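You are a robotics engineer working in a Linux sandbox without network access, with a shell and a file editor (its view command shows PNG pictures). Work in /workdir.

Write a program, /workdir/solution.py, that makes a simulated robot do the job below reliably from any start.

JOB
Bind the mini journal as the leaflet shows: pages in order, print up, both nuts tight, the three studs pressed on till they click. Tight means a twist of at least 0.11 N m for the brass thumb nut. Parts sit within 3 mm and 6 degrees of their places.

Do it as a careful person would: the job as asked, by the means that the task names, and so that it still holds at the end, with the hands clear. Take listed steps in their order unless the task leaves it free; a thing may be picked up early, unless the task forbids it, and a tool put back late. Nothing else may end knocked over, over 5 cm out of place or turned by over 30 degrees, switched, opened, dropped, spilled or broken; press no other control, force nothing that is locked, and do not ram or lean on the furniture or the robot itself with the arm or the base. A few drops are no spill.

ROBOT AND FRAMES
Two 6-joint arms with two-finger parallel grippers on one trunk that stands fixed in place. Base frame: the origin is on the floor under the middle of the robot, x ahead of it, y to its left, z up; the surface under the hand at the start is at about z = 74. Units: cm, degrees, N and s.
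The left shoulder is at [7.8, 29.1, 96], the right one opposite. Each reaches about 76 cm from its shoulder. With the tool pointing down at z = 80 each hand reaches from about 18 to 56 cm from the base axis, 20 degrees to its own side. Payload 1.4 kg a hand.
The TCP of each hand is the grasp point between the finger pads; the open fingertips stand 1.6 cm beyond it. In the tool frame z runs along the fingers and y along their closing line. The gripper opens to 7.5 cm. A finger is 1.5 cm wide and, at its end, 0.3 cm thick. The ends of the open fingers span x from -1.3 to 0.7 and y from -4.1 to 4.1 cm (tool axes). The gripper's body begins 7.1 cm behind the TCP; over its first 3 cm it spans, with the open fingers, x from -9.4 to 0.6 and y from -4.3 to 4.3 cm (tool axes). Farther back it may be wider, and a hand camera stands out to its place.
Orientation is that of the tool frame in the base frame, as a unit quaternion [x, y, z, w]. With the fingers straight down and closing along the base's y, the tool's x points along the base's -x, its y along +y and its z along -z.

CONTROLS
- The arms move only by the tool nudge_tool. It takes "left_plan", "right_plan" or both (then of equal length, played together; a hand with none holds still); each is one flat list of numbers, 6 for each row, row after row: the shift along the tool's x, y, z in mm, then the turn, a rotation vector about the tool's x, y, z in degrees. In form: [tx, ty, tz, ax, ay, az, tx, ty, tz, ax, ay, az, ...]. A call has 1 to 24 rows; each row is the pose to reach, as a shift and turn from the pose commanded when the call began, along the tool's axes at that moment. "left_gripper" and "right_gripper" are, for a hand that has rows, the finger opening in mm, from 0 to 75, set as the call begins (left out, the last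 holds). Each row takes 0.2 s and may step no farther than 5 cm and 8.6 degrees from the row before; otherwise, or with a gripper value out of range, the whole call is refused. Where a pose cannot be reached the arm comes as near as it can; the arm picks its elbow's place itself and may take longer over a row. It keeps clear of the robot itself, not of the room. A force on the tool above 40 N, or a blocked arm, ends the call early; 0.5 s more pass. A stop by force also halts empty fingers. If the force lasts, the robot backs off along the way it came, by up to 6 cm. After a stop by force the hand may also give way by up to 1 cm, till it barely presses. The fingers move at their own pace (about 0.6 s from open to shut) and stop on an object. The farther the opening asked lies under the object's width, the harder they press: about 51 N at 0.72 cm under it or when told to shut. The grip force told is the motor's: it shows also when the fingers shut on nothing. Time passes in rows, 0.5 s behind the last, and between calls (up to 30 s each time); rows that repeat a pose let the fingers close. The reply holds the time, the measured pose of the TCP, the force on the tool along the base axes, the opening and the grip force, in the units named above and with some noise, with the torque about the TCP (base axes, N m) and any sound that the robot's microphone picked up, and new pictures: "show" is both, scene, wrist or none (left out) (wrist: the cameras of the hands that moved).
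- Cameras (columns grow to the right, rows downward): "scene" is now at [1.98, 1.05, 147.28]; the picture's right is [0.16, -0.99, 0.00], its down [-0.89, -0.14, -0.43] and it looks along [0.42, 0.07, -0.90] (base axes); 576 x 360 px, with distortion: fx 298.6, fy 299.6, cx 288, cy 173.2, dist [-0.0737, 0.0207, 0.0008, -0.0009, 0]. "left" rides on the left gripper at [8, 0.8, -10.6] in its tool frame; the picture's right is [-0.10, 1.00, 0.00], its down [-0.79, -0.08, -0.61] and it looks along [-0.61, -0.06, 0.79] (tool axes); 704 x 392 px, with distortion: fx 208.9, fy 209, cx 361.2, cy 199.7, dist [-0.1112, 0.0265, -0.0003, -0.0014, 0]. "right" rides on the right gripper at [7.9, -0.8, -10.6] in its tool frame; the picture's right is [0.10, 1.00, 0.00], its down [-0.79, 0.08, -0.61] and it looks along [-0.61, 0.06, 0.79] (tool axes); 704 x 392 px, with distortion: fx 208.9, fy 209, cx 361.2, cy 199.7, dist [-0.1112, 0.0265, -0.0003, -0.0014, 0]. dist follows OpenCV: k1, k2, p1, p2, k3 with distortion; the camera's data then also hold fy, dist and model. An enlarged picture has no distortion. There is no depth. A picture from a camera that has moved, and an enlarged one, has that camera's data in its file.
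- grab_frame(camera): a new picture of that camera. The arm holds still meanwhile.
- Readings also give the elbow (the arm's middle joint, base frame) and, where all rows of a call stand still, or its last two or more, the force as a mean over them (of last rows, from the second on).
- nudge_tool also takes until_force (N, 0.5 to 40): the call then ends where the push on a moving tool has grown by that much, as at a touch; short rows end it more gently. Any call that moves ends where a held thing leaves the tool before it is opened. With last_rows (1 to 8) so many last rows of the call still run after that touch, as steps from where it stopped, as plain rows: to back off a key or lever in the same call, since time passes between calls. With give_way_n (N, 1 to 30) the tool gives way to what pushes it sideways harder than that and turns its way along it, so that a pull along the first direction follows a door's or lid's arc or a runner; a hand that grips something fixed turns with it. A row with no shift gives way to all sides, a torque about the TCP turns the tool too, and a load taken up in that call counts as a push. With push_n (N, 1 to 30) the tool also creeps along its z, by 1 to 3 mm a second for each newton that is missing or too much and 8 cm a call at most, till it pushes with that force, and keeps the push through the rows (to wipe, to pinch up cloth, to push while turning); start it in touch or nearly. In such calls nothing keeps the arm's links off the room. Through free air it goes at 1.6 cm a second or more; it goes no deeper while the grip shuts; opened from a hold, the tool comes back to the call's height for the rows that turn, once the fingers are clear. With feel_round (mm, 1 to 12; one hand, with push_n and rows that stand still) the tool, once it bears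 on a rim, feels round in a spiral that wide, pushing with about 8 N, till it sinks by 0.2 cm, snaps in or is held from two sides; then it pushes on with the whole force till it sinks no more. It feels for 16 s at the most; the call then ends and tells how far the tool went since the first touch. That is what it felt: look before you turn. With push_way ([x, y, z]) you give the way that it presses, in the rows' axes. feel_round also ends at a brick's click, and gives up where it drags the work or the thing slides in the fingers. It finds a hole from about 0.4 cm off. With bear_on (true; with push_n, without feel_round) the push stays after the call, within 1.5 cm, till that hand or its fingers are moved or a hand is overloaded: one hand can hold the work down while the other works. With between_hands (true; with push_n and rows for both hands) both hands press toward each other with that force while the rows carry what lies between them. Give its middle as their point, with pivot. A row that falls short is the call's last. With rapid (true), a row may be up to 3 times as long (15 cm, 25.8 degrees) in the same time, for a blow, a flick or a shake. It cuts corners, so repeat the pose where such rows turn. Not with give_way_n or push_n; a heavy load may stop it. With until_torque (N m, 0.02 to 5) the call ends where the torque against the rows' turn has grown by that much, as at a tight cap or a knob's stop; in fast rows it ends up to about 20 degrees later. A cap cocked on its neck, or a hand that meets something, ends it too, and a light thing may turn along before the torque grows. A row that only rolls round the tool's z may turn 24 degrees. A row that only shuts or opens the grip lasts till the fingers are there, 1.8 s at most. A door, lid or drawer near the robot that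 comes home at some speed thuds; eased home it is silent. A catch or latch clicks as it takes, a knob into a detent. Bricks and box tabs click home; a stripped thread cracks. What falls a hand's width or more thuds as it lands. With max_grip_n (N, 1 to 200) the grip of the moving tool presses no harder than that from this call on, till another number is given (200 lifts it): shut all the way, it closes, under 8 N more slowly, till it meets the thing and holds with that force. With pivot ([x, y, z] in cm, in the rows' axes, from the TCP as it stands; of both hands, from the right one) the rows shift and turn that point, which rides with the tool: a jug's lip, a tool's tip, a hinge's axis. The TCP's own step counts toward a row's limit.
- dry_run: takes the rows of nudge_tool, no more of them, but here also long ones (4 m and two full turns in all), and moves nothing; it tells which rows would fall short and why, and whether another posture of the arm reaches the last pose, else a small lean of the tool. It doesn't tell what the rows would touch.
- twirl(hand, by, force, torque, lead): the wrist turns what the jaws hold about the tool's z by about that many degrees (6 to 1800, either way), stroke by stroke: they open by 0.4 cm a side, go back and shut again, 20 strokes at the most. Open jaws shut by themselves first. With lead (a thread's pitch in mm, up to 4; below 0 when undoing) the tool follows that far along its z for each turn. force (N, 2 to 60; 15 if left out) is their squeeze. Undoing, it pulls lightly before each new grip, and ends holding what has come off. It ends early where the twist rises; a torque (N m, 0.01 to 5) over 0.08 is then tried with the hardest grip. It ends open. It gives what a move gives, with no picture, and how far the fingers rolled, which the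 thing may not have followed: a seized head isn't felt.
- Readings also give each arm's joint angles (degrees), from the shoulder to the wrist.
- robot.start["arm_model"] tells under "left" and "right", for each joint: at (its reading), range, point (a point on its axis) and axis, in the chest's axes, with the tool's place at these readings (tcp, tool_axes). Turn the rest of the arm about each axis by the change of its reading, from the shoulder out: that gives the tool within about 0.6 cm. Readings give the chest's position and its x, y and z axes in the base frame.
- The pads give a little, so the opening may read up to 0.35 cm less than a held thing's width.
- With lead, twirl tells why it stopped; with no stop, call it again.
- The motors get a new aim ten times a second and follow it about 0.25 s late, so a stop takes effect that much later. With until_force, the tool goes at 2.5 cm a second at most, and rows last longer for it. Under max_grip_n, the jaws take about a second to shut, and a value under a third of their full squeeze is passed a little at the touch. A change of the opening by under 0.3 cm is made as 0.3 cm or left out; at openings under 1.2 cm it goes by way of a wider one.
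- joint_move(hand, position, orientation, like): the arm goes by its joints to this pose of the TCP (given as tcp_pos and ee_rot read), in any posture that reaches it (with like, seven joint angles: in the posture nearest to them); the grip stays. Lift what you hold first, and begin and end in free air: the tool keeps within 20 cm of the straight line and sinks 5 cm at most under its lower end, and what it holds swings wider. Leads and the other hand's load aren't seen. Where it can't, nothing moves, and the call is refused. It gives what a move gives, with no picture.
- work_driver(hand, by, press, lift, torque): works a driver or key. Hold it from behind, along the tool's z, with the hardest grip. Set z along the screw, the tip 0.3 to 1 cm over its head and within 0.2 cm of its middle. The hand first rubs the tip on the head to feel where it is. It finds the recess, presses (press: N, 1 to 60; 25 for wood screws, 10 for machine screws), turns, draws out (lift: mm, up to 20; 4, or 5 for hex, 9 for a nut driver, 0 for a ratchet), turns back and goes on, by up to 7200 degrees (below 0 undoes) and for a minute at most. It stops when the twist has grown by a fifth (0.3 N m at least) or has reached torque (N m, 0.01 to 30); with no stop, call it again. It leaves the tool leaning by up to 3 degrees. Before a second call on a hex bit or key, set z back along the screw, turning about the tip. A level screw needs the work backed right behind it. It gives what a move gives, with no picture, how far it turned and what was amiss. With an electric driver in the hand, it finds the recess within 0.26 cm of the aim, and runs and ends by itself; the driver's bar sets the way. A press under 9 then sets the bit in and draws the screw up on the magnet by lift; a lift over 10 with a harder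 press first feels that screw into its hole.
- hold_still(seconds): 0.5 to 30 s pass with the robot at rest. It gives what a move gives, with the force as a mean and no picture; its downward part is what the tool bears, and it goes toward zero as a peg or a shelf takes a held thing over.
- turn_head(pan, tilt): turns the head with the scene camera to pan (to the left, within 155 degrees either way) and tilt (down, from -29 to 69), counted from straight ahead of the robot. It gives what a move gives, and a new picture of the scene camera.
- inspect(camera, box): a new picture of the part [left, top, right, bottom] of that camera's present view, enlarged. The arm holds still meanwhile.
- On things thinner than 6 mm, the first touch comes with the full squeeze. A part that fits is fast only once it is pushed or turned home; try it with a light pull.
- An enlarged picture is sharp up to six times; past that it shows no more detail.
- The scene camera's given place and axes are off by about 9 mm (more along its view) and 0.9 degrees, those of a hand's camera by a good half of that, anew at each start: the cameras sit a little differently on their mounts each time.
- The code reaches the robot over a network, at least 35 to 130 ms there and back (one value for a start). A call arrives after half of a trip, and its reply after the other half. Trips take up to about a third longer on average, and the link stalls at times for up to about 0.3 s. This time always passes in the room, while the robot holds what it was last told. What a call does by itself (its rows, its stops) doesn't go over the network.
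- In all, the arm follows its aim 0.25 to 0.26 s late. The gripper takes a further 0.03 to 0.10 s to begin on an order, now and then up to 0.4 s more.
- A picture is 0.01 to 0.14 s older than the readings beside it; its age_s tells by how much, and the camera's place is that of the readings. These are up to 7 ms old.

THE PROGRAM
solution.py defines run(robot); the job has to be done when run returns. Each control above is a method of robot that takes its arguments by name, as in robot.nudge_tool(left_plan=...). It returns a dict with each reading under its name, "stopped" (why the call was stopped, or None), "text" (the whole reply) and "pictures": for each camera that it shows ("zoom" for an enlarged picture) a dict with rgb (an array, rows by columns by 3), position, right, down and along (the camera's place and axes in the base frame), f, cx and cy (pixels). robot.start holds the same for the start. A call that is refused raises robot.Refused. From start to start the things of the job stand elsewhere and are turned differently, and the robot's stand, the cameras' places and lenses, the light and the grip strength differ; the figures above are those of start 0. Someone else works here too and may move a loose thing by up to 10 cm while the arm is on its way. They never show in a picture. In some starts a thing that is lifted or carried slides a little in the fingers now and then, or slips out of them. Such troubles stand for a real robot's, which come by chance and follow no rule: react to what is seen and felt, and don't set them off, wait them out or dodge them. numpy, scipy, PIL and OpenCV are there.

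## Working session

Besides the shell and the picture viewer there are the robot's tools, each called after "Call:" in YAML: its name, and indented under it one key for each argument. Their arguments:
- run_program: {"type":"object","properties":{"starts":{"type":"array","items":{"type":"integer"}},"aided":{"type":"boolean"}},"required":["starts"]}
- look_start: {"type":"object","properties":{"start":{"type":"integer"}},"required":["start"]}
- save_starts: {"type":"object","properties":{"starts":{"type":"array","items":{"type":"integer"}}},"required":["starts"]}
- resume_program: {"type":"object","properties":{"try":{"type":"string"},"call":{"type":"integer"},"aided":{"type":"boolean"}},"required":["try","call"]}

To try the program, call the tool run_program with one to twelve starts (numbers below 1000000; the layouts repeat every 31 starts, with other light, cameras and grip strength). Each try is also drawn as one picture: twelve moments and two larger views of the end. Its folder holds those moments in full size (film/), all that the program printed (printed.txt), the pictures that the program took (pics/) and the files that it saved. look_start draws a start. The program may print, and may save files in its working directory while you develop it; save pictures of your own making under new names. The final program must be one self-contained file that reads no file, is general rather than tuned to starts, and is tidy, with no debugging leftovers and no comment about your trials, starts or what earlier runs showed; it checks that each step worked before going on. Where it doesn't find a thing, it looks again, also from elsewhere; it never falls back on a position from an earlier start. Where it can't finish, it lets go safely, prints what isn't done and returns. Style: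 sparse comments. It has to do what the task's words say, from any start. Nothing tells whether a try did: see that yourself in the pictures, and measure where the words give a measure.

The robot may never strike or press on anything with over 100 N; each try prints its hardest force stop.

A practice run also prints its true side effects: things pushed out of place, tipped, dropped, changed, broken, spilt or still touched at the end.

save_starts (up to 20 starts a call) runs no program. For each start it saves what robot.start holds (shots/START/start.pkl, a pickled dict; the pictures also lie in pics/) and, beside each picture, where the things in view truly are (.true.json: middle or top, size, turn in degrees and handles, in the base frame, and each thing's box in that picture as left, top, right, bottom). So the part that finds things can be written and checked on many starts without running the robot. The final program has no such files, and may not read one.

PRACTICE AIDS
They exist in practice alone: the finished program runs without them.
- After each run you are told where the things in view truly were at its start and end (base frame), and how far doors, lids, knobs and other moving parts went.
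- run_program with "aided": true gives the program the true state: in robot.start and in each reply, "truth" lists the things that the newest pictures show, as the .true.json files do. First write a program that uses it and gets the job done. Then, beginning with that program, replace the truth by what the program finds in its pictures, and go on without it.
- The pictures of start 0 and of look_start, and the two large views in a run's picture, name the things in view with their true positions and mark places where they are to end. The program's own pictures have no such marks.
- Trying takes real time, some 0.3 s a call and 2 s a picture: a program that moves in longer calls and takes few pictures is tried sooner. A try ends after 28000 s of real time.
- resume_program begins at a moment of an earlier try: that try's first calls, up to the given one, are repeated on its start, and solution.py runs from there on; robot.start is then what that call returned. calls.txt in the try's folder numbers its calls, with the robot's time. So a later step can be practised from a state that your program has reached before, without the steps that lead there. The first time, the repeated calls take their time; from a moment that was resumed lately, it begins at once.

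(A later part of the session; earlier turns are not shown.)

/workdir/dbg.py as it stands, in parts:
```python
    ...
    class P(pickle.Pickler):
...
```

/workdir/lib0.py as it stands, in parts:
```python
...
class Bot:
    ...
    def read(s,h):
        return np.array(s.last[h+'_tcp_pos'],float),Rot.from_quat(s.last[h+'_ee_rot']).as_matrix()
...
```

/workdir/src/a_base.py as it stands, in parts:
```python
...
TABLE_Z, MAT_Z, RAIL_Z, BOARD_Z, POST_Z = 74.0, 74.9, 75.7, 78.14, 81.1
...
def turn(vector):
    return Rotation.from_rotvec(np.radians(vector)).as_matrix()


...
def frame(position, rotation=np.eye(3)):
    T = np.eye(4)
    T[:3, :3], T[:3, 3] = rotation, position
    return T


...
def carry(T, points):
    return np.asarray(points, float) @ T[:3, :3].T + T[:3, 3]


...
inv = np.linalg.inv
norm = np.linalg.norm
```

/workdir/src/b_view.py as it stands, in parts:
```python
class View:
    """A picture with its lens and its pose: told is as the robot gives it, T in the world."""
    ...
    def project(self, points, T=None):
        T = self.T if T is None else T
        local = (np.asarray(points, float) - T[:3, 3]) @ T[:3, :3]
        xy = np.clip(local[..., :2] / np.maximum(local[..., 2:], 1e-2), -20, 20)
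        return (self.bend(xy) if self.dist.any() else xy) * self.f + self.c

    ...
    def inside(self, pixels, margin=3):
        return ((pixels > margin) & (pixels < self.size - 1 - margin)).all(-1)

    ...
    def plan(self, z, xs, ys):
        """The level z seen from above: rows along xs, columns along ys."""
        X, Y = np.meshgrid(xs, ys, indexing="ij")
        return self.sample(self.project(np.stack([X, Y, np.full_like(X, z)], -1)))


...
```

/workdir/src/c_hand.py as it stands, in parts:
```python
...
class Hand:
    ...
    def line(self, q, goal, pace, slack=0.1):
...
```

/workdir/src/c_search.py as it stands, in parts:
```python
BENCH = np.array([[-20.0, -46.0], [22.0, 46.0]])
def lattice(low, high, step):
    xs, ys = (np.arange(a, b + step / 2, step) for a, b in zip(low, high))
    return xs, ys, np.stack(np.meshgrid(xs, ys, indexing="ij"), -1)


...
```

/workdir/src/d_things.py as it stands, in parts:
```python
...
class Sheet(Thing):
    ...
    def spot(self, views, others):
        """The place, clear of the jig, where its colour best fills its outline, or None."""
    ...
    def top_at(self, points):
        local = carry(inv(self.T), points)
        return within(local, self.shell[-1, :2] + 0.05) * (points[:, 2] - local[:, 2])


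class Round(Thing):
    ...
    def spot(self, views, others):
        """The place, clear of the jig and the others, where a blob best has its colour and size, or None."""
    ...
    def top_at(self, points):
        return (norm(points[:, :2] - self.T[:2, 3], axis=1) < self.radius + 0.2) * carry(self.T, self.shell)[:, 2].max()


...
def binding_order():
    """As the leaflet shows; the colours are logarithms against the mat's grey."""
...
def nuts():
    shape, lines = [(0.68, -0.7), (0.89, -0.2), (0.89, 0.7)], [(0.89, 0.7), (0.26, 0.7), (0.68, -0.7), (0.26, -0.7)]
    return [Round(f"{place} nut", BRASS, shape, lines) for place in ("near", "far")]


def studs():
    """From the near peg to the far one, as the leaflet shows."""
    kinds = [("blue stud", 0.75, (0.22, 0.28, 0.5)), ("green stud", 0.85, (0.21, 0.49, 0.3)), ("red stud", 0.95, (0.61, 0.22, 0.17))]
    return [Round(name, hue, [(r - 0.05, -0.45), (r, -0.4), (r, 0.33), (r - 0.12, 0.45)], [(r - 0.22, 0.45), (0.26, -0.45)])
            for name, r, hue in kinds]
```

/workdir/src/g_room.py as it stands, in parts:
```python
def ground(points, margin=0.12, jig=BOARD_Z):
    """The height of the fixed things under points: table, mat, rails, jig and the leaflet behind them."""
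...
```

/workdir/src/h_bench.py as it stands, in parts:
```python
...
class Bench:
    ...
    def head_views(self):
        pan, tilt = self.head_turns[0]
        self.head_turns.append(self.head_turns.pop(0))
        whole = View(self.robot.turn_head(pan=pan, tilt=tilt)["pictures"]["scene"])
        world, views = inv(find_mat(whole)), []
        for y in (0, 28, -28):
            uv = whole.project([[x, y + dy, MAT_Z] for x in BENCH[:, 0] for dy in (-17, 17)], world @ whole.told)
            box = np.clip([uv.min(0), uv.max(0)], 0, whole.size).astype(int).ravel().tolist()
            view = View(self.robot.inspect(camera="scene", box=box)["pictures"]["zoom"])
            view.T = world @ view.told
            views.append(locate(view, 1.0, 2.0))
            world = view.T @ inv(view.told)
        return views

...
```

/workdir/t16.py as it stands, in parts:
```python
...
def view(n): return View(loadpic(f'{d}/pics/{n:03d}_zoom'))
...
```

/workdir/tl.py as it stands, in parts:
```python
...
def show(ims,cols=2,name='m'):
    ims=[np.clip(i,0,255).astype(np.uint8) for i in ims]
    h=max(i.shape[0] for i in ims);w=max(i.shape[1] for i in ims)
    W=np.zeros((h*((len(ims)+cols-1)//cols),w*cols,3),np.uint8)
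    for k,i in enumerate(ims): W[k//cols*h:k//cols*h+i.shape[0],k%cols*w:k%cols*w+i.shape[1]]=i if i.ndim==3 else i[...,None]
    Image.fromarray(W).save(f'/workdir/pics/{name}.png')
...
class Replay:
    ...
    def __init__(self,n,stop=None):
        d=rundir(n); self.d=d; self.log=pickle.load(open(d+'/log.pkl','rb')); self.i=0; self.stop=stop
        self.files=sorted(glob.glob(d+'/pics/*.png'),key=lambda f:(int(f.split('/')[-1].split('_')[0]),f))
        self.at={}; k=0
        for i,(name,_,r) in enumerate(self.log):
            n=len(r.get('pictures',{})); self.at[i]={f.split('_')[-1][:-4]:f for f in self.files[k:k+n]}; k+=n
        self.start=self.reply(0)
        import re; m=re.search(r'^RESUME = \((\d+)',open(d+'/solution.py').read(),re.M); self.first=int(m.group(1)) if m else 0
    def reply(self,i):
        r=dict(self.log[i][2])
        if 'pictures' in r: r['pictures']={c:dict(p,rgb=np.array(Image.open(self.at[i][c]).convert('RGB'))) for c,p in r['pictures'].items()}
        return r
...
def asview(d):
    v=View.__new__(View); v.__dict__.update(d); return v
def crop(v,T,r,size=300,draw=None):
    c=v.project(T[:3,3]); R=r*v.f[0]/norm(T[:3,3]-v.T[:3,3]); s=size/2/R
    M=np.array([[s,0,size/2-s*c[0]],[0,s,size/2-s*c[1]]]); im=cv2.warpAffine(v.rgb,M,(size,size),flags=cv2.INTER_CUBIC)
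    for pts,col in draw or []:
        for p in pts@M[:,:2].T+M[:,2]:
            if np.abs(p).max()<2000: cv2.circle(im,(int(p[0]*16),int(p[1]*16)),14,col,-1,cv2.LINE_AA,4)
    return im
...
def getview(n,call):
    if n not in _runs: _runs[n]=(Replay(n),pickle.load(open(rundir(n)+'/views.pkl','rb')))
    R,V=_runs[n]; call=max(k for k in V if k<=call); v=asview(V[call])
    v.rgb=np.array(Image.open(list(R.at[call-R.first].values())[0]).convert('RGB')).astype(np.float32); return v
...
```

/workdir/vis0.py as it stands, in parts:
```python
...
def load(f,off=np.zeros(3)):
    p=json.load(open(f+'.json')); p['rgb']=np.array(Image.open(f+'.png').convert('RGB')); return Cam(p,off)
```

```bash
cd /workdir && sed -n 1,75p runs/035_start30/dbg.txt | cut -c1-170; tail -n 30 runs/035_start30/dbg.txt | cut -c1-170
```

```text
[14 24] posts [-3.6   1.93] [3.63 1.94] 0.72 0.78 71 None
[21 37] posts [-3.58  1.93] [3.59 1.94] 0.85 0.68 76 None
[21 37] near nut [ 16.24 -10.32  74.7 ] 0.38
[21 37] far nut [ 9.8  27.36 75.6 ] 1.35
[21 37] blue stud [-11.87 -39.79  74.45] 0.18
[21 37] green stud [-11.69  -4.91  75.35] 0.59
[21 37] red stud [14.36  0.63 75.35] 0.14
[21 37] [-49.78   6.45] None [([63.5, -16.8, 74.7], -177.0, 0), ([41.7, -14.0, 75.6], 69.0, 0)] [([61.9, -5.9, 75.3], 23.0, 0), ([35.9, -11.4, 75.3], -170.0, 0), ([35.6, 
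[21 37] == red page 2.7 left lean 30.0 [-0.88  0.    1.36] None
[25 48]    lying [-7.59 23.03 75.8 ] [0.14 2.16 0.09] 0.76 24
[27 50]    lying [-7.62 23.04 75.83] [0.27 1.8  0.3 ] 0.73 7
[29 53]    watch [-7.49 23.02 75.84] slip [ 0.03  0.   -0.01  0.09  0.37  0.02] 0.81 6
[29 53]    took 5.54 depth 0.26
[31 58]    watch [-0.12  0.1  83.1 ] slip [-0.   -0.01 -0.01 -0.01  0.11 -0.  ] 0.71 42
[31 58]    line [ 6.11 -5.46 -0.62  6.11 -4.97  0.47 -4.18 -0.11 -0.32  0.03] 50.9
[33 61]    watch [-0.04  0.09 81.19] slip [-0.03  0.   -0.07 -0.45  0.82 -0.17] 0.78 41
[33 61]    line [ 0.76 -0.74 -0.07  0.76 -0.64  0.36  1.53  0.09 -0.46  0.01] 54.0
[36 64]    watch [ 0.14 -0.12 81.7 ] slip [ 0.01 -0.01  0.01  0.1   0.06  0.04] 0.78 41
[36 64]    line [-0.04  0.79 -0.07 -0.04  0.53  0.39  0.    0.27 -0.32 -0.02] 53.5
[38 66]    watch [-0.09  0.11 80.85] slip [-0.    0.    0.    0.08 -0.02  0.01] 0.8 45
[38 66]    dip [-0.1   0.06 -0.25 -0.1   0.08 -0.39] [-0.9, 2.6, -1.2]
[42 71]    laid [0.06 0.03 0.02 0.06 0.07 0.03] [-0.02 -0.12  0.4 ] 0.78 57
[42 71] posts [-3.57  1.89] [3.59 1.94] 0.85 0.92 57 None
[42 71] == yellow page 0.4 right lean 10.0 [-0.31  0.    1.38] None
[47 84]    lying [  7.5  -13.9   75.89] [-0.04  0.34 -0.03] 0.99 40
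[49 86]    lying [  7.51 -13.9   75.89] [-0.06  0.31 -0.04] 0.99 29
[51 89]    watch [  7.57 -13.77  75.85] slip [ 0.03  0.12  0.04  0.01 -0.03  0.06] 0.98 33
[51 89]    took 5.38 depth 0.32
[53 92]    watch [-0.09  0.05 82.77] slip [-0.   -0.    0.    0.01  0.03  0.02] 0.98 66
[53 92]    line [ 6.93  3.64 -0.33  6.93  3.41  0.8  -3.18  0.26 -0.32 -0.01] 57.7
[55 94]    watch [ 0.14  0.22 81.95] slip [-0.   -0.    0.    0.01  0.02 -0.01] 0.97 62
[55 94]    line [ 1.24 -0.01 -0.01  1.24 -0.14  0.04 -0.7  -0.01  0.07 -0.01] 60.3
[57 96]    watch [ 0.2   0.19 81.95] slip [-0.   -0.    0.    0.01  0.02  0.  ] 0.96 63
[57 96]    line [ 0.44  0.37  0.04  0.44  0.28  0.02 -0.7   0.03  0.12 -0.01] 60.2
[59 98]    watch [-0.08  0.01 80.63] slip [-0.   -0.01  0.   -0.02 -0.06  0.01] 0.89 55
[59 98]    dip [-0.11 -0.09 -0.53 -0.11 -0.08 -0.56] [-4.2, -2.3, -0.4]
[63 103]    laid [-0.06  0.06  0.   -0.05  0.   -0.01] [ 0.05  0.08 -0.06] 0.9 88
[63 103] posts [-3.56  2.09] [3.57 1.94] 0.32 0.55 88 None
[63 103] == blue page 2.9 left lean 35.0 [-1.01  0.    1.33] None
[67 114]    lying [ 7.5  32.19 75.73] [0.25 0.24 0.08] 1.0 0
[69 116]    lying [ 7.54 32.04 75.85] [-0.13  0.   -0.09] 0.85 11
[73 121]    watch [ 7.53 32.   75.86] slip [ 0.01 -0.02  0.01 -0.16 -0.   -0.03] 0.89 9
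[73 121]    took 5.5 depth 0.24
[75 126]    watch [-0.3  -0.11 83.  ] slip [ 0.    0.01  0.    0.01 -0.05  0.02] 0.92 48
[75 126]    line [ 8.2  -3.21 -0.54  8.2  -2.53  0.42 -3.88 -0.14 -0.28  0.04] 62.4
[77 128]    watch [ 0.07 -0.32 81.96] slip [ 0.    0.   -0.    0.01  0.    0.01] 0.93 44
[77 128]    line [ 1.32  2.18 -0.01  1.32  2.42  0.02 -0.71  0.08  0.06  0.01] 63.7
[81 131]    watch [ 0.2  -0.03 81.78] slip [ 0.    0.   -0.   -0.01 -0.02  0.01] 0.94 48
[81 131]    line [-0.63 -0.69  0.01 -0.63 -1.15 -0.3  -0.13 -0.23  0.23 -0.03] 63.9
[84 134]    watch [ 0.04 -0.21 81.71] slip [ 0.   -0.   -0.   -0.    0.02 -0.02] 0.92 50
[84 134]    line [ 1.04  1.44 -0.    1.04  1.61 -0.05  0.04 -0.05  0.03  0.01] 63.9
[88 138]    watch [ 0.22 -0.   81.77] slip [ 0.    0.   -0.    0.01 -0.02  0.03] 0.94 49
[88 138]    line [-0.99 -1.15  0.01 -0.98 -1.48 -0.35 -0.1  -0.29  0.26 -0.02] 63.9
[93 143]    watch [-0.03 -0.17 81.6 ] slip [ 0.   -0.   -0.   -0.02  0.01 -0.02] 0.94 47
[93 143]    line [ 1.64  1.12  0.05  1.64  1.44 -0.06  0.37 -0.01  0.03  0.02] 64.6
[98 148]    watch [ 0.18 -0.02 81.74] slip [ 0.   -0.   -0.    0.02 -0.02  0.02] 0.95 49
[98 148]    line [-0.55 -0.89  0.07 -0.54 -1.14 -0.35 -0.02 -0.19  0.29 -0.02] 64.5
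[103 153]    watch [ 0.12 -0.14 81.67] slip [ 0.    0.    0.    0.    0.   -0.01] 0.94 49
[103 153]    line [-0.22  0.42  0.08 -0.23  1.01 -0.27  0.18 -0.12  0.22  0.04] 64.7
[106 156]    watch [ 0.06 -0.09 81.53] slip [ 0.    0.   -0.   -0.    0.01 -0.02] 0.92 46
[108 158]    watch [-0.09  0.07 80.71] slip [ 0.   -0.    0.    0.03 -0.01 -0.02] 0.83 48
[108 158]    dip [-0.1   0.08 -0.46 -0.1   0.03 -0.41] [0.1, 2.0, -0.3]
[112 163]    laid [ 0.07  0.04  0.01  0.07 -0.03  0.02] [ 0.07 -0.04 -0.13] 0.89 55
[112 163] posts [-3.59  1.88] [3.57 1.88] 0.87 0.82 55 None
[112 163] == brown page 0.4 right lean 10.0 [-0.31  0.    1.24] None
[117 174]    lying [ -7.45 -22.93  75.95] [ 0.11 -0.18 -0.04] 0.93 54
[119 176] TROUBLE the brown page isn't where it was expected
[125 183] == brown page 0.4 right lean 10.0 [-0.31  0.    1.24] None
[128 193]    lying [ -7.46 -22.94  75.98] [-0.05 -0.06  0.01] 0.89 46
[130 195]    lying [ -7.46 -22.94  75.98] [ 0.02 -0.09  0.03] 0.9 38
[132 198]    watch [ -7.5  -22.93  75.99] slip [-0.03  0.02 -0.    0.    0.03  0.06] 0.92 40
[132 198]    took 5.42 depth 0.28
[134 202]    watch [ 0.11  0.14 83.38] slip [-0.   -0.   -0.    0.    0.01 -0.01] 0.94 67
[134 202]    line [ 5.19  2.16 -0.29  5.19  2.04  0.68 -4.58  0.09 -0.   -0.01] 56.9
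[136 204]    watch [ 0.08  0.08 81.86] slip [-0.   -0.    0.    0.01  0.01 -0.03] 0.93 66
[385 518]    lying [ 0.04  0.04 80.29] [ 0.41  3.89 -0.51] 0.86 91
[387 520]    watch [ 0.05  0.02 80.29] slip [ 0.05 -0.03  0.01  0.03 -0.14  0.13] 0.83 98
[387 520]    took 5.73 depth 0.13
[389 523]    watch [ 0.05 -0.1  82.91] slip [-0.   -0.   -0.    0.01  0.    0.06] 0.83 102
[389 523]    line [ 4.93  4.36 -0.37  4.93  4.66  0.72 -3.35  0.14 -0.27  0.02] 57.5
[391 525]    watch [ 0.21  0.14 82.  ] slip [-0.   -0.   -0.    0.01  0.03 -0.05] 0.86 100
[391 525]    line [ 0.04 -0.2  -0.03  0.04 -0.08  0.05 -0.62 -0.03  0.04  0.01] 59.7
[393 528]    watch [-0.16 -0.05 80.61] slip [0.01 0.01 0.01 0.05 0.03 0.09] 0.82 89
[393 528]    dip [-0.17 -0.07 -0.59 -0.17 -0.07 -0.69] [2.6, 1.0, -0.2]
[397 532]    laid [-0.04 -0.01 -0.   -0.04 -0.02 -0.03] [ 0.05  0.27 -0.5 ] 0.88 131
[397 532] posts [-3.7   1.88] [3.55 1.9 ] 1.0 0.78 131 None
[397 532] == spine strip 0.81 right lean 10.0 [-0.31  0.    1.38] None
[400 537]    lying [  7.4  -31.47  76.04] [ 0.21  0.46 -0.03] 0.89 39
[402 540]    lying [  7.4  -31.48  76.  ] [-0.47  0.4   0.06] 0.87 32
[404 542]    watch [  7.49 -31.43  75.92] slip [-0.03  0.02  0.04  0.01 -0.09  0.06] 0.85 35
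[404 542]    took 1.76 depth 0.21
[406 546]    watch [-0.14  2.06 83.15] slip [-0.02 -0.01 -0.01 -0.   -0.09 -0.04] 0.85 118
[406 546]    line [ 7.03  1.65 -0.51  7.03  1.57  0.52 -4.33  0.16 -0.11 -0.01] 50.6
[408 548]    watch [ 0.05  1.92 81.66] slip [-0.   -0.01 -0.   -0.   -0.01 -0.06] 0.87 115
[408 548]    line [ 0.04  0.67  0.04  0.04  0.42 -0.04  0.17  0.03  0.04 -0.02] 53.9
[410 551]    watch [-0.17  1.81 80.59] slip [ 0.01  0.01  0.01  0.   -0.1   0.14] 0.72 102
[410 551]    dip [-0.1  -0.1  -0.56 -0.1  -0.07 -0.58] [-1.6, -1.1, -0.4]
[414 555]    laid [-0.17 -0.07  0.38 -0.18  0.01  0.47] [ 0.13 -0.72  0.68] 0.79 129
[414 555] posts [-3.67  1.87] [3.59 1.88] 0.93 0.95 129 None
[414 555] == spine strip 0.82 right lean 10.0 [-0.31  0.    1.38] None
[417 558]    lying [-0.21  1.84 80.42] [ 0.74 -1.36  0.5 ] 0.83 122
[419 560]    lying [-0.19  1.83 80.36] [ 0.18 -1.68  0.05] 0.83 89
[422 564]    watch [-0.34  1.79 80.37] slip [-0.16 -0.02  0.01  0.17  2.9  -0.11] 0.75 89
[422 564]    took 1.72 depth 0.31
[423 566] TROUBLE the right hand was stopped: stopped in row 4 (right hand): the held thing left the tool; the commanded pose is now the measured one
```

```bash
cd /workdir && cat t27.py; grep -H TROUBLE runs/035_*/dbg.txt | cut -c1-200; ls runs | tail -n 32 | tr '\n' ' '
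```

```text
exec(open('tl.py').read())
import re
pics=pickle.load(open('pics36.pkl','rb')); ims=[]
for run in sorted({a['run'] for a in pics}):
    R=Replay(run); V=pickle.load(open(rundir(run)+'/views.pkl','rb'))
    heads=[i for i,(n,k,r) in enumerate(R.log) if n=='inspect' and k['camera']=='scene']
    truth={(a['name'],tuple(a['p'])) for a in pics if a['run']==run}
    for calls in (heads[:3],heads[3:6]):
        views=[getview(run,c) for c in calls]; things=binding_order()+nuts()+studs(); out=[]
        for t in things:
            t.T=t.spot(views,[o for o in things if o is not t and o.T is not None])
            if isinstance(t,Round):
                key='nut' if 'nut' in t.name else t.name.split()[0]
                d=min([norm(t.T[:2,3]-p[:2]) for n,p in truth if key in n] or [99]) if t.T is not None else -1
                out.append(f"{t.name[:5]} {d:.1f}/{t.score:.2f}")
                if d>1 or d<0 or t.score>0.7:
                    for p in [np.array(p) for n,p in truth if key in n][:2]+([t.T[:3,3]] if d>1 else []):
                        v=max(views,key=lambda v:min(*v.project(p),*(v.size-v.project(p)))); im=np.ascontiguousarray(crop(v,frame(p),3.5,130)); cv2.putText(im,run+t.name,(0,10),0,.35,(255,255,0)); ims.append(im)
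            elif t.T is None or norm(t.T[:2,3]-SLOT[t.name.split()[0]])>1: out.append('BAD '+t.name)
        print(run,*out,sep='  ')
show(ims,12)
runs/035_start0/dbg.txt:[128 175] TROUBLE there is no way to take the brown page
runs/035_start0/dbg.txt:[129 177] TROUBLE there is no way to take the brown page
runs/035_start0/dbg.txt:[130 179] TROUBLE there is no way to take the brown page
runs/035_start0/dbg.txt:[131 181] TROUBLE there is no way to take the brown page
runs/035_start10/dbg.txt:[84 122] TROUBLE the left hand was stopped: stopped in row 16 (left hand): the held thing left the tool; the commanded pose is now the measured one
runs/035_start12/dbg.txt:[506 665] TROUBLE the fingers missed the spine strip
runs/035_start12/dbg.txt:[517 680] TROUBLE the fingers missed the spine strip
runs/035_start12/dbg.txt:[526 692] TROUBLE the fingers missed the spine strip
runs/035_start12/dbg.txt:[534 704] TROUBLE the fingers missed the spine strip
runs/035_start25/dbg.txt:[58 89] TROUBLE the yellow page isn't where it was expected
runs/035_start30/dbg.txt:[119 176] TROUBLE the brown page isn't where it was expected
runs/035_start30/dbg.txt:[423 566] TROUBLE the right hand was stopped: stopped in row 4 (right hand): the held thing left the tool; the commanded pose is now the measured one
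runs/035_start8/dbg.txt:[437 604] TROUBLE the spine strip doesn't go onto the posts
029_start17 030_start17 031_start17 032_start17 033_start17 034_start12 034_start3 034_start8 035_start0 035_start10 035_start12 035_start25 035_start30 035_start8 036_start0 036_start1 036_start10 036_start12 036_start14 036_start17 036_start23 036_start25 036_start27 036_start30 036_start6 036_start8 037_start0 037_start10 037_start23 037_start25 037_start30 038_start0 
```

```bash
cd /workdir && cat > t28.py <<'EOF'
exec(open('tl.py').read())
pics=pickle.load(open('pics36.pkl','rb')); data=[]
for run in sorted({a['run'] for a in pics}):
    R=Replay(run)
    heads=[i for i,(n,k,r) in enumerate(R.log) if n=='inspect' and k['camera']=='scene']
    truth=sorted({(a['name'],tuple(a['p'])) for a in pics if a['run']==run})
    for calls in (heads[:3],heads[3:6]):
        views=[getview(run,c) for c in calls]; sheets=binding_order()
        for t in sheets: t.T=t.spot(views,[])
        for v in views: v.rgb=v.rgb.astype(np.uint8)
        data.append((run,[v.__dict__ for v in views],[t.T for t in sheets],truth))
pickle.dump(data,open('heads.pkl','wb'))
ims=[]
for run,vs,Ts,truth in data[::2][:12]:
    v=asview(vs[0]); print(run,v.size,v.f,v.grey)
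xs,ys,_=lattice(*BENCH,0.15)
for run,vs,Ts,truth in [data[0],data[6],data[14]]:
    im=0
    for d in vs[::-1]:
        v=asview(d); v.rgb=v.rgb.astype(np.float32); p=v.plan(MAT_Z+.5,xs,ys); im=np.where(p.sum(-1,keepdims=True)>0,p,im)
    ims.append(im[::-1,::-1])
show(ims,1)
EOF
python3 t28.py
```

```text
36_1 [576 358] [783.2 783.2] [130.88 129.32 124.69]
36_14 [576 358] [783.5 783.5] [109.52 104.48  96.05]
36_17 [576 358] [787.4 787.4] [104.58 101.58 101.88]
36_27 [576 358] [743. 743.] [113.11 112.63 116.22]
36_6 [576 358] [818.4 818.4] [114.54 115.33 113.81]
36_8 [576 358] [863.7 863.7] [126.54 128.74 131.25]
37_0 [576 358] [739.4 739.4] [113.79 109.38 105.32]
37_10 [576 358] [790.1 790.1] [117.52 116.03 111.56]
37_23 [576 358] [857.8 857.8] [107.99 102.67 100.29]
37_25 [576 358] [889.3 889.3] [107.03 102.37  99.79]
37_30 [576 358] [833.4 833.4] [97.22 90.21 87.7 ]
```

View /workdir/pics/m.png

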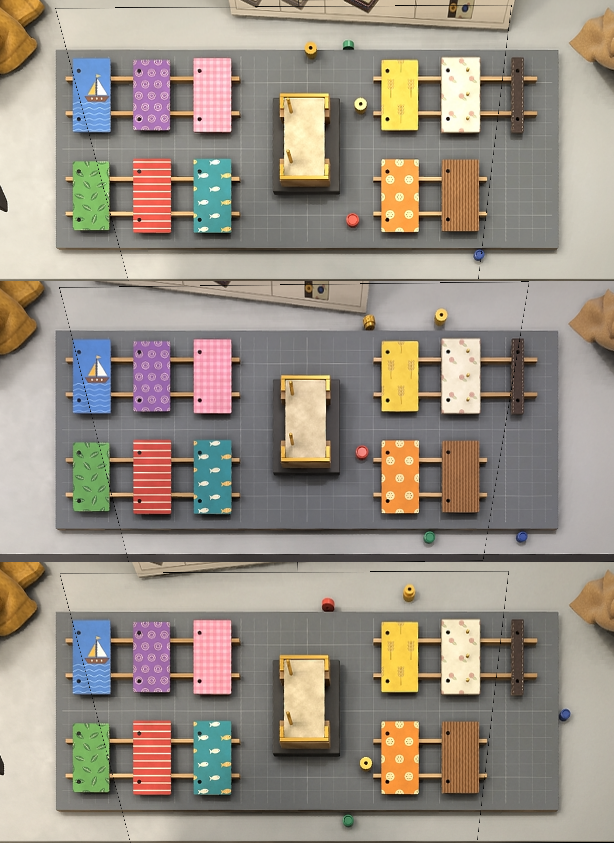

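```bash
cd /workdir && cat > t29.py <<'EOF'
import json,glob,numpy as np
np.set_printoptions(linewidth=200,suppress=True,precision=1)
names=set()
for s in range(31):
    f=glob.glob(f'shots/{s}/pics/*scene*.true.json')[0]; t=json.load(open(f)); t=t['things'] if isinstance(t,dict) else t
    names|={x['name'] for x in t}
    b=[x for x in t if 'back board' in x['name']]
    if not b: continue
    o=np.array(b[0]['centre'])*[1,1,0]
    print(s,o[:2],*[(x['name'][:14],np.array(x['centre'])-o,np.array(x.get('size')),x.get('yaw'),x.get('tilt')) for x in t if any(k in x['name'] for k in ('leaf','instr','sheet'))])
print(names)
EOF
python3 t29.py | cut -c1-200 | tail -n 34
```

```text
1 [42.5  8.5]
3 [37.5 -6.5]
6 [47.5 -1.5]
8 [52.5  8.5]
12 [47.5 -6.5]
14 [42.5 13.5]
15 [47.5  8.5]
17 [42.5  8.5]
24 [42.5  8.5]
26 [42.5 13.5]
{'teal page', 'red page', 'brown page', 'blue page', 'red cover stud', 'pink page', 'rose-printed cover', 'yellow page', 'green cover stud', 'purple page', 'green page', 'journal back board', 'orange 
```

```bash
cd /workdir && cat > t29.py <<'EOF'
exec(open('tl.py').read())
data=pickle.load(open('heads.pkl','rb')); ims=[]
xs,ys,_=lattice([10,-46],[34,46],0.2)
for run,vs,Ts,truth in data[::2]:
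    im=0
    for d in vs[::-1]:
        v=asview(d); v.rgb=v.rgb.astype(np.float32); p=v.plan(TABLE_Z,xs,ys); im=np.where(p.sum(-1,keepdims=True)>0,p,im)
    im=np.ascontiguousarray(im[::-1,::-1]); cv2.putText(im,run,(0,10),0,.4,(255,255,0))
    for x in (20,25,30): cv2.line(im,(0,int((34-x)/.2)),(20,int((34-x)/.2)),(255,0,0))
    ims.append(im)
R=Replay('36_1'); i=[i for i,(n,k,r) in enumerate(R.log) if n=='turn_head'][0]
ims.append(cv2.resize(R.reply(i)['pictures']['scene']['rgb'][:150,:],None,fx=.8,fy=.8))
show(ims,2)
EOF
python3 t29.py; python3 - <<'EOF'
import json,glob
t=json.load(open(glob.glob('/workdir/shots/1/pics/*scene*.true.json')[0])); print(t.keys() if isinstance(t,dict) else type(t)); 
t=t['things'] if isinstance(t,dict) else t
print([x['name'] for x in t])
EOF
```

```text
dict_keys(['time_s', 'things'])
['red page', 'yellow page', 'blue page', 'brown page', 'pink page', 'green page', 'orange page', 'purple page', 'teal page', 'rose-printed cover', 'dark spine strip', 'red cover stud', 'blue cover stud', 'brass thumb nut', 'brass thumb nut', 'journal back board']
```

View /workdir/pics/m.png

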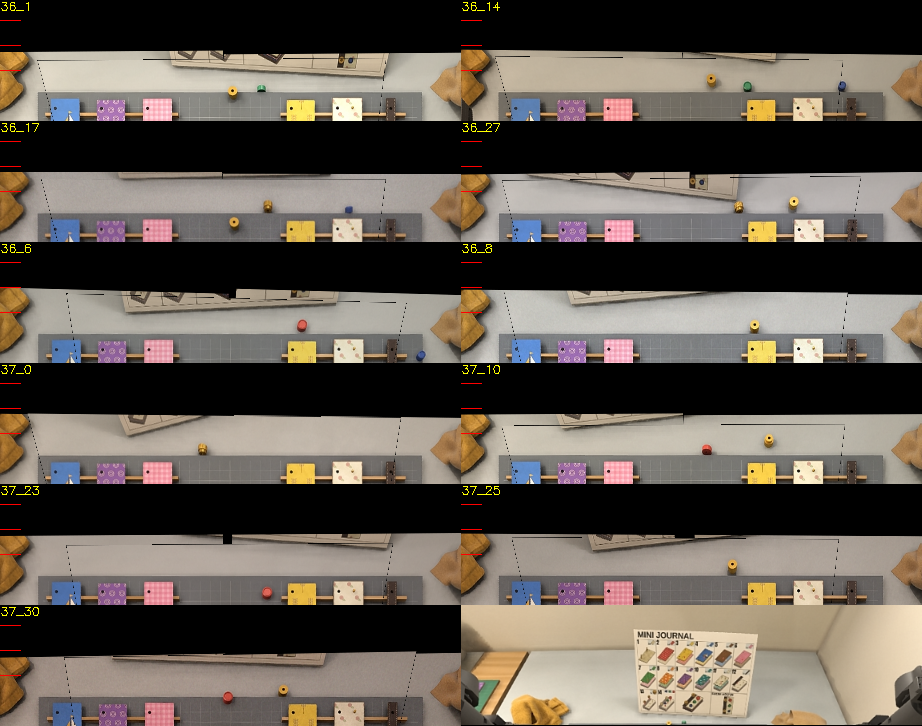

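```bash
cd /workdir && cat > t29.py <<'EOF'
exec(open('tl.py').read())
from scipy.optimize import least_squares
R=Replay('36_1'); i=[i for i,(n,k,r) in enumerate(R.log) if n=='turn_head'][0]
w=View(R.reply(i)['pictures']['scene']); z=getview('36_1',i+1); w.T=z.T@inv(z.told)@w.told
g=w.rgb.mean(-1).astype(np.float32)
c=cv2.cornerSubPix(g,np.float32([[216,31],[370,35],[224,136],[355,142]])[:,None],(3,3),(-1,-1),(3,30,.01))[:,0]; print(c)
def pts(p):
    x,y,yaw,lean,W,H=p
    return carry(frame([x,y,74],turn([0,0,yaw])@turn([0,lean,0])),[[0,W/2,H],[0,-W/2,H],[0,W/2,0],[0,-W/2,0]])
s=least_squares(lambda p:(w.project(pts(p))-c).ravel(),[20,-8,0,15,40,30]); print(s.x,s.fun)
show([cv2.resize(w.rgb[:170,180:420],None,fx=3,fy=3)],1)
EOF
python3 t29.py
```

```text
Traceback (most recent call last):
  File "/workdir/t29.py", line 6, in <module>
    c=cv2.cornerSubPix(g,np.float32([[216,31],[370,35],[224,136],[355,142]])[:,None],(3,3),(-1,-1),(3,30,.01))[:,0]; print(c)
      ~~~~~~~~~~~~~~~~^^^^^^^^^^^^^^^^^^^^^^^^^^^^^^^^^^^^^^^^^^^^^^^^^^^^^^^^^^^^^^^^^^^^^^^^^^^^^^^^^^^^^^^^
cv2.error: OpenCV(4.12.0) :-1: error: (-5:Bad argument) in function 'cornerSubPix'
> Overload resolution failed:
>  - Layout of the output array corners is incompatible with cv::Mat
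>  - Expected Ptr<cv::UMat> for argument 'corners'
```

```bash
cd /workdir && sed -i 's/np.float32(\[\[216,31\],\[370,35\],\[224,136\],\[355,142\]\])\[:,None\]/np.float32([[216,31],[370,35],[224,136],[355,142]]).reshape(4,1,2)/' t29.py && python3 t29.py
```

```text
[[215.3   29.63]
 [370.5   35.95]
 [223.87 135.74]
 [355.82 141.37]]
[19.37 -9.64 -2.68 28.11 41.54 30.7 ] [ 0.24  0.36  0.31 -0.33 -0.29 -0.02 -0.35 -0.01]
```

```bash
cd /workdir && cat > t30.py <<'EOF'
exec(open('tl.py').read())
data=pickle.load(open('heads.pkl','rb')); ims=[]
def plan_tones(view, others):
    xs, ys, spots = lattice(*BENCH, 0.15)
    points = np.dstack([spots, np.full(spots.shape[:2], MAT_Z + 0.6)]).reshape(-1,3)
    plan = view.plan(MAT_Z + 0.6, xs, ys)
    eye = view.T[:3, 3]
    known = ~view.inside(view.project(points))
    for z in (75.0, 75.6, 77, 78, 80):
        at = eye + (points - eye) * (z - eye[2]) / (points[0,2] - eye[2])
        known |= ground(at, 0.2) >= z
        if z==75.6:
            for o in others: known |= o.top_at(at) >= z
    return plan, known.reshape(plan.shape[:2]), spots
def like2(self,rgb,grey,a,b):
    c = rgb / grey
    c = (c - c.mean(-1, keepdims=True)) / (c.sum(-1, keepdims=True) + 0.15)
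    share = c @ self.hue / (self.hue @ self.hue)
    off = norm(c - share[..., None] * self.hue, axis=-1) / norm(self.hue) / np.maximum(share, 0.3)
    return np.clip((share-a)/b, 0, 1) * np.exp(-(off / 0.42) ** 4)
res=[]
for run,vs,Ts,truth in data:
    sheets=binding_order()
    for s,T in zip(sheets,Ts): s.T=T
    views=[asview(d) for d in vs]; P=[]
    for v in views: v.rgb=v.rgb.astype(np.float32); P.append(plan_tones(v,sheets))
    out=[]
    for t in nuts()[:1]+studs():
        key='nut' if 'nut' in t.name else t.name.split()[0]
        r=norm(lattice([-2.4,-2.4],[2.4,2.4],0.15)[2],axis=-1); disc=r<t.radius; ring=(r>t.radius+.55)&(r<t.radius+1.3)
        S=[]
        for v,(plan,known,spots) in zip(views,P):
            like=like2(t,plan,v.grey,0.2,0.3).astype(np.float32)
            f=lambda a,k:cv2.filter2D(a.astype(np.float32),-1,k/k.sum())
            S.append(f(like*np.where(known,0.45,1),disc)-2*f(like*np.where(known,0.45,1),ring))
        S=np.max(S,0); c=[]
        for k in range(4):
            i,j=np.unravel_index(S.argmax(),S.shape); c.append((S[i,j],spots[i,j])); S[norm(spots-spots[i,j],axis=-1)<1.7]=-1
        tr=[np.array(p) for n,p in truth if key in n]
        ok=[min([norm(p[:2]-q) for p in tr]+[9])<1.3 for s,q in c]
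        out.append(key+' '+' '.join(f"{s:.2f}{'*' if o else ''}" for (s,q),o in zip(c,ok)))
        if key=='nut':
            for (s,q),o in zip(c,ok):
                if not o and s>.3 or o and s<.55:
                    p=np.r_[q,75.5]; v=max(views,key=lambda v:min(*v.project(p),*(v.size-v.project(p)))); im=np.ascontiguousarray(crop(v,frame(p),3.5,110)); cv2.putText(im,f'{run} {s:.2f}{"*"*o}',(0,10),0,.35,(255,255,0)); ims.append(im)
    print(run,*out,sep=' | ')
show(ims[:36],12)
EOF
time python3 t30.py
```

```text
Traceback (most recent call last):
  File "/workdir/t30.py", line 45, in <module>
    p=np.r_[q,75.5]; v=max(views,key=lambda v:min(*v.project(p),*(v.size-v.project(p)))); im=np.ascontiguousarray(crop(v,frame(p),3.5,110)); cv2.putText(im,f'{run} {s:.2f}{"*"*o}',(0,10),0,.35,(255,255,0)); ims.append(im)
                                                                                                                                                                            ~~~^~
TypeError: can't multiply sequence by non-int of type 'numpy.bool'

real	0m1.016s
user	0m1.638s
sys	0m0.108s
```

View /workdir/pics/m.png

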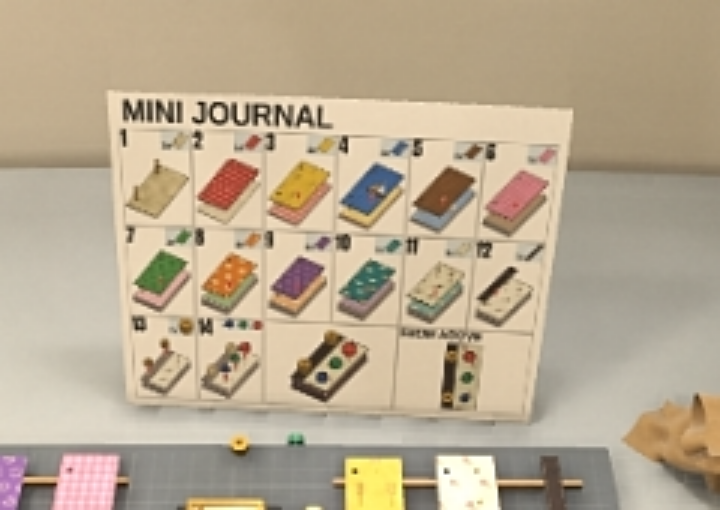

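```bash
cd /workdir && sed -i 's/{"\*"\*o}/{"*"*int(o)}/' t30.py && time python3 t30.py
```

```text
36_1 | nut 0.97* 0.52 0.48* 0.29 | blue 0.99* 0.22 0.21 0.16 | green 0.77* 0.04 0.03 0.02 | red 0.99* 0.09 0.09 0.08
36_1 | nut 0.97* 0.57 0.49 0.47* | blue 0.98* 0.24 0.21 0.15 | green 0.74* 0.06 0.03 0.02 | red 0.99* 0.12 0.11 0.09
36_14 | nut 0.97* 0.97* 0.27 0.26 | blue 0.97* 0.22 0.16 0.12 | green 0.94* 0.07 0.03 0.02 | red 0.97* 0.11 0.11 0.08
36_14 | nut 0.98* 0.97* 0.31 0.27 | blue 0.98* 0.23 0.16 0.11 | green 0.95* 0.05 0.04 0.02 | red 0.97* 0.12 0.11 0.11
36_17 | nut 1.00* 0.98* 0.25 0.25 | blue 0.87* 0.18 0.17 0.17 | green 0.98* 0.01 0.01 0.01 | red 1.00* 0.11 0.10 0.09
36_17 | nut 1.00* 0.98* 0.38 0.25 | blue 0.89* 0.18 0.13 0.13 | green 0.97* 0.02 0.01 0.01 | red 1.00* 0.11 0.10 0.09
36_27 | nut 0.99* 0.98* 0.51 0.26 | blue 0.99* 0.19 0.18 0.14 | green 0.97* 0.03 0.02 0.02 | red 0.97* 0.12 0.10 0.09
36_27 | nut 0.99* 0.98* 0.77 0.45 | blue 0.99* 0.18 0.17 0.11 | green 0.96* 0.04 0.02 0.02 | red 0.95* 0.10 0.10 0.08
36_6 | nut 0.97* 0.42* 0.29 0.28 | blue 0.99* 0.32 0.17 0.13 | green 0.71* 0.03 0.02 0.02 | red 0.98* 0.11 0.11 0.09
36_6 | nut 0.99* 0.43* 0.27 0.26 | blue 0.99* 0.18 0.12 0.10 | green 0.66* 0.03 0.02 0.01 | red 0.97* 0.10 0.10 0.09
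36_8 | nut 0.98* 0.60* 0.36 0.31 | blue 1.00* 0.18 0.17 0.16 | green 0.98* 0.03 0.02 0.02 | red 0.92* 0.12 0.09 0.08
36_8 | nut 0.98* 0.58 0.54* 0.26 | blue 1.00* 0.19 0.11 0.11 | green 0.97* 0.02 0.02 0.02 | red 0.91* 0.10 0.10 0.09
37_0 | nut 1.00* 0.83* 0.26 0.24 | blue 0.96* 0.18 0.15 0.15 | green 0.99* 0.03 0.01 0.01 | red 0.90* 0.09 0.09 0.08
37_0 | nut 1.00* 0.68* 0.29 0.23 | blue 0.97* 0.18 0.14 0.13 | green 0.98* 0.03 0.01 0.01 | red 0.90* 0.15 0.14 0.09
37_10 | nut 0.98* 0.92* 0.27 0.24 | blue 0.99* 0.19 0.14 0.14 | green 0.94* 0.04 0.03 0.02 | red 0.97* 0.10 0.09 0.08
37_10 | nut 0.98* 0.85* 0.34 0.25 | blue 0.99* 0.19 0.13 0.12 | green 0.92* 0.05 0.03 0.02 | red 0.96* 0.12 0.11 0.10
37_23 | nut 0.99* 0.57* 0.33 0.27 | blue 0.95* 0.33 0.19 0.18 | green 0.72* 0.06 0.02 0.02 | red 1.00* 0.11 0.11 0.10
37_23 | nut 0.98* 0.51* 0.26 0.26 | blue 0.93* 0.18 0.12 0.11 | green 0.75* 0.03 0.02 0.02 | red 1.00* 0.11 0.10 0.10
37_25 | nut 0.96 0.82* 0.36 0.32 | blue 1.00* 0.32 0.22 0.19 | green 0.68* 0.02 0.02 0.02 | red 0.92* 0.10 0.10 0.09
37_25 | nut 0.97 0.83* 0.28 0.28 | blue 1.00* 0.19 0.17 0.12 | green 0.66* 0.03 0.02 0.02 | red 0.92* 0.10 0.09 0.09
37_30 | nut 0.96* 0.85* 0.34 0.27 | blue 1.00* 0.28 0.24 0.23 | green 0.93* 0.03 0.02 0.02 | red 1.00* 0.10 0.10 0.09
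37_30 | nut 0.96* 0.81* 0.28 0.26 | blue 1.00* 0.19 0.11 0.10 | green 0.91* 0.03 0.02 0.02 | red 1.00* 0.12 0.10 0.09
real	0m19.971s
user	0m30.980s
sys	0m0.620s
```

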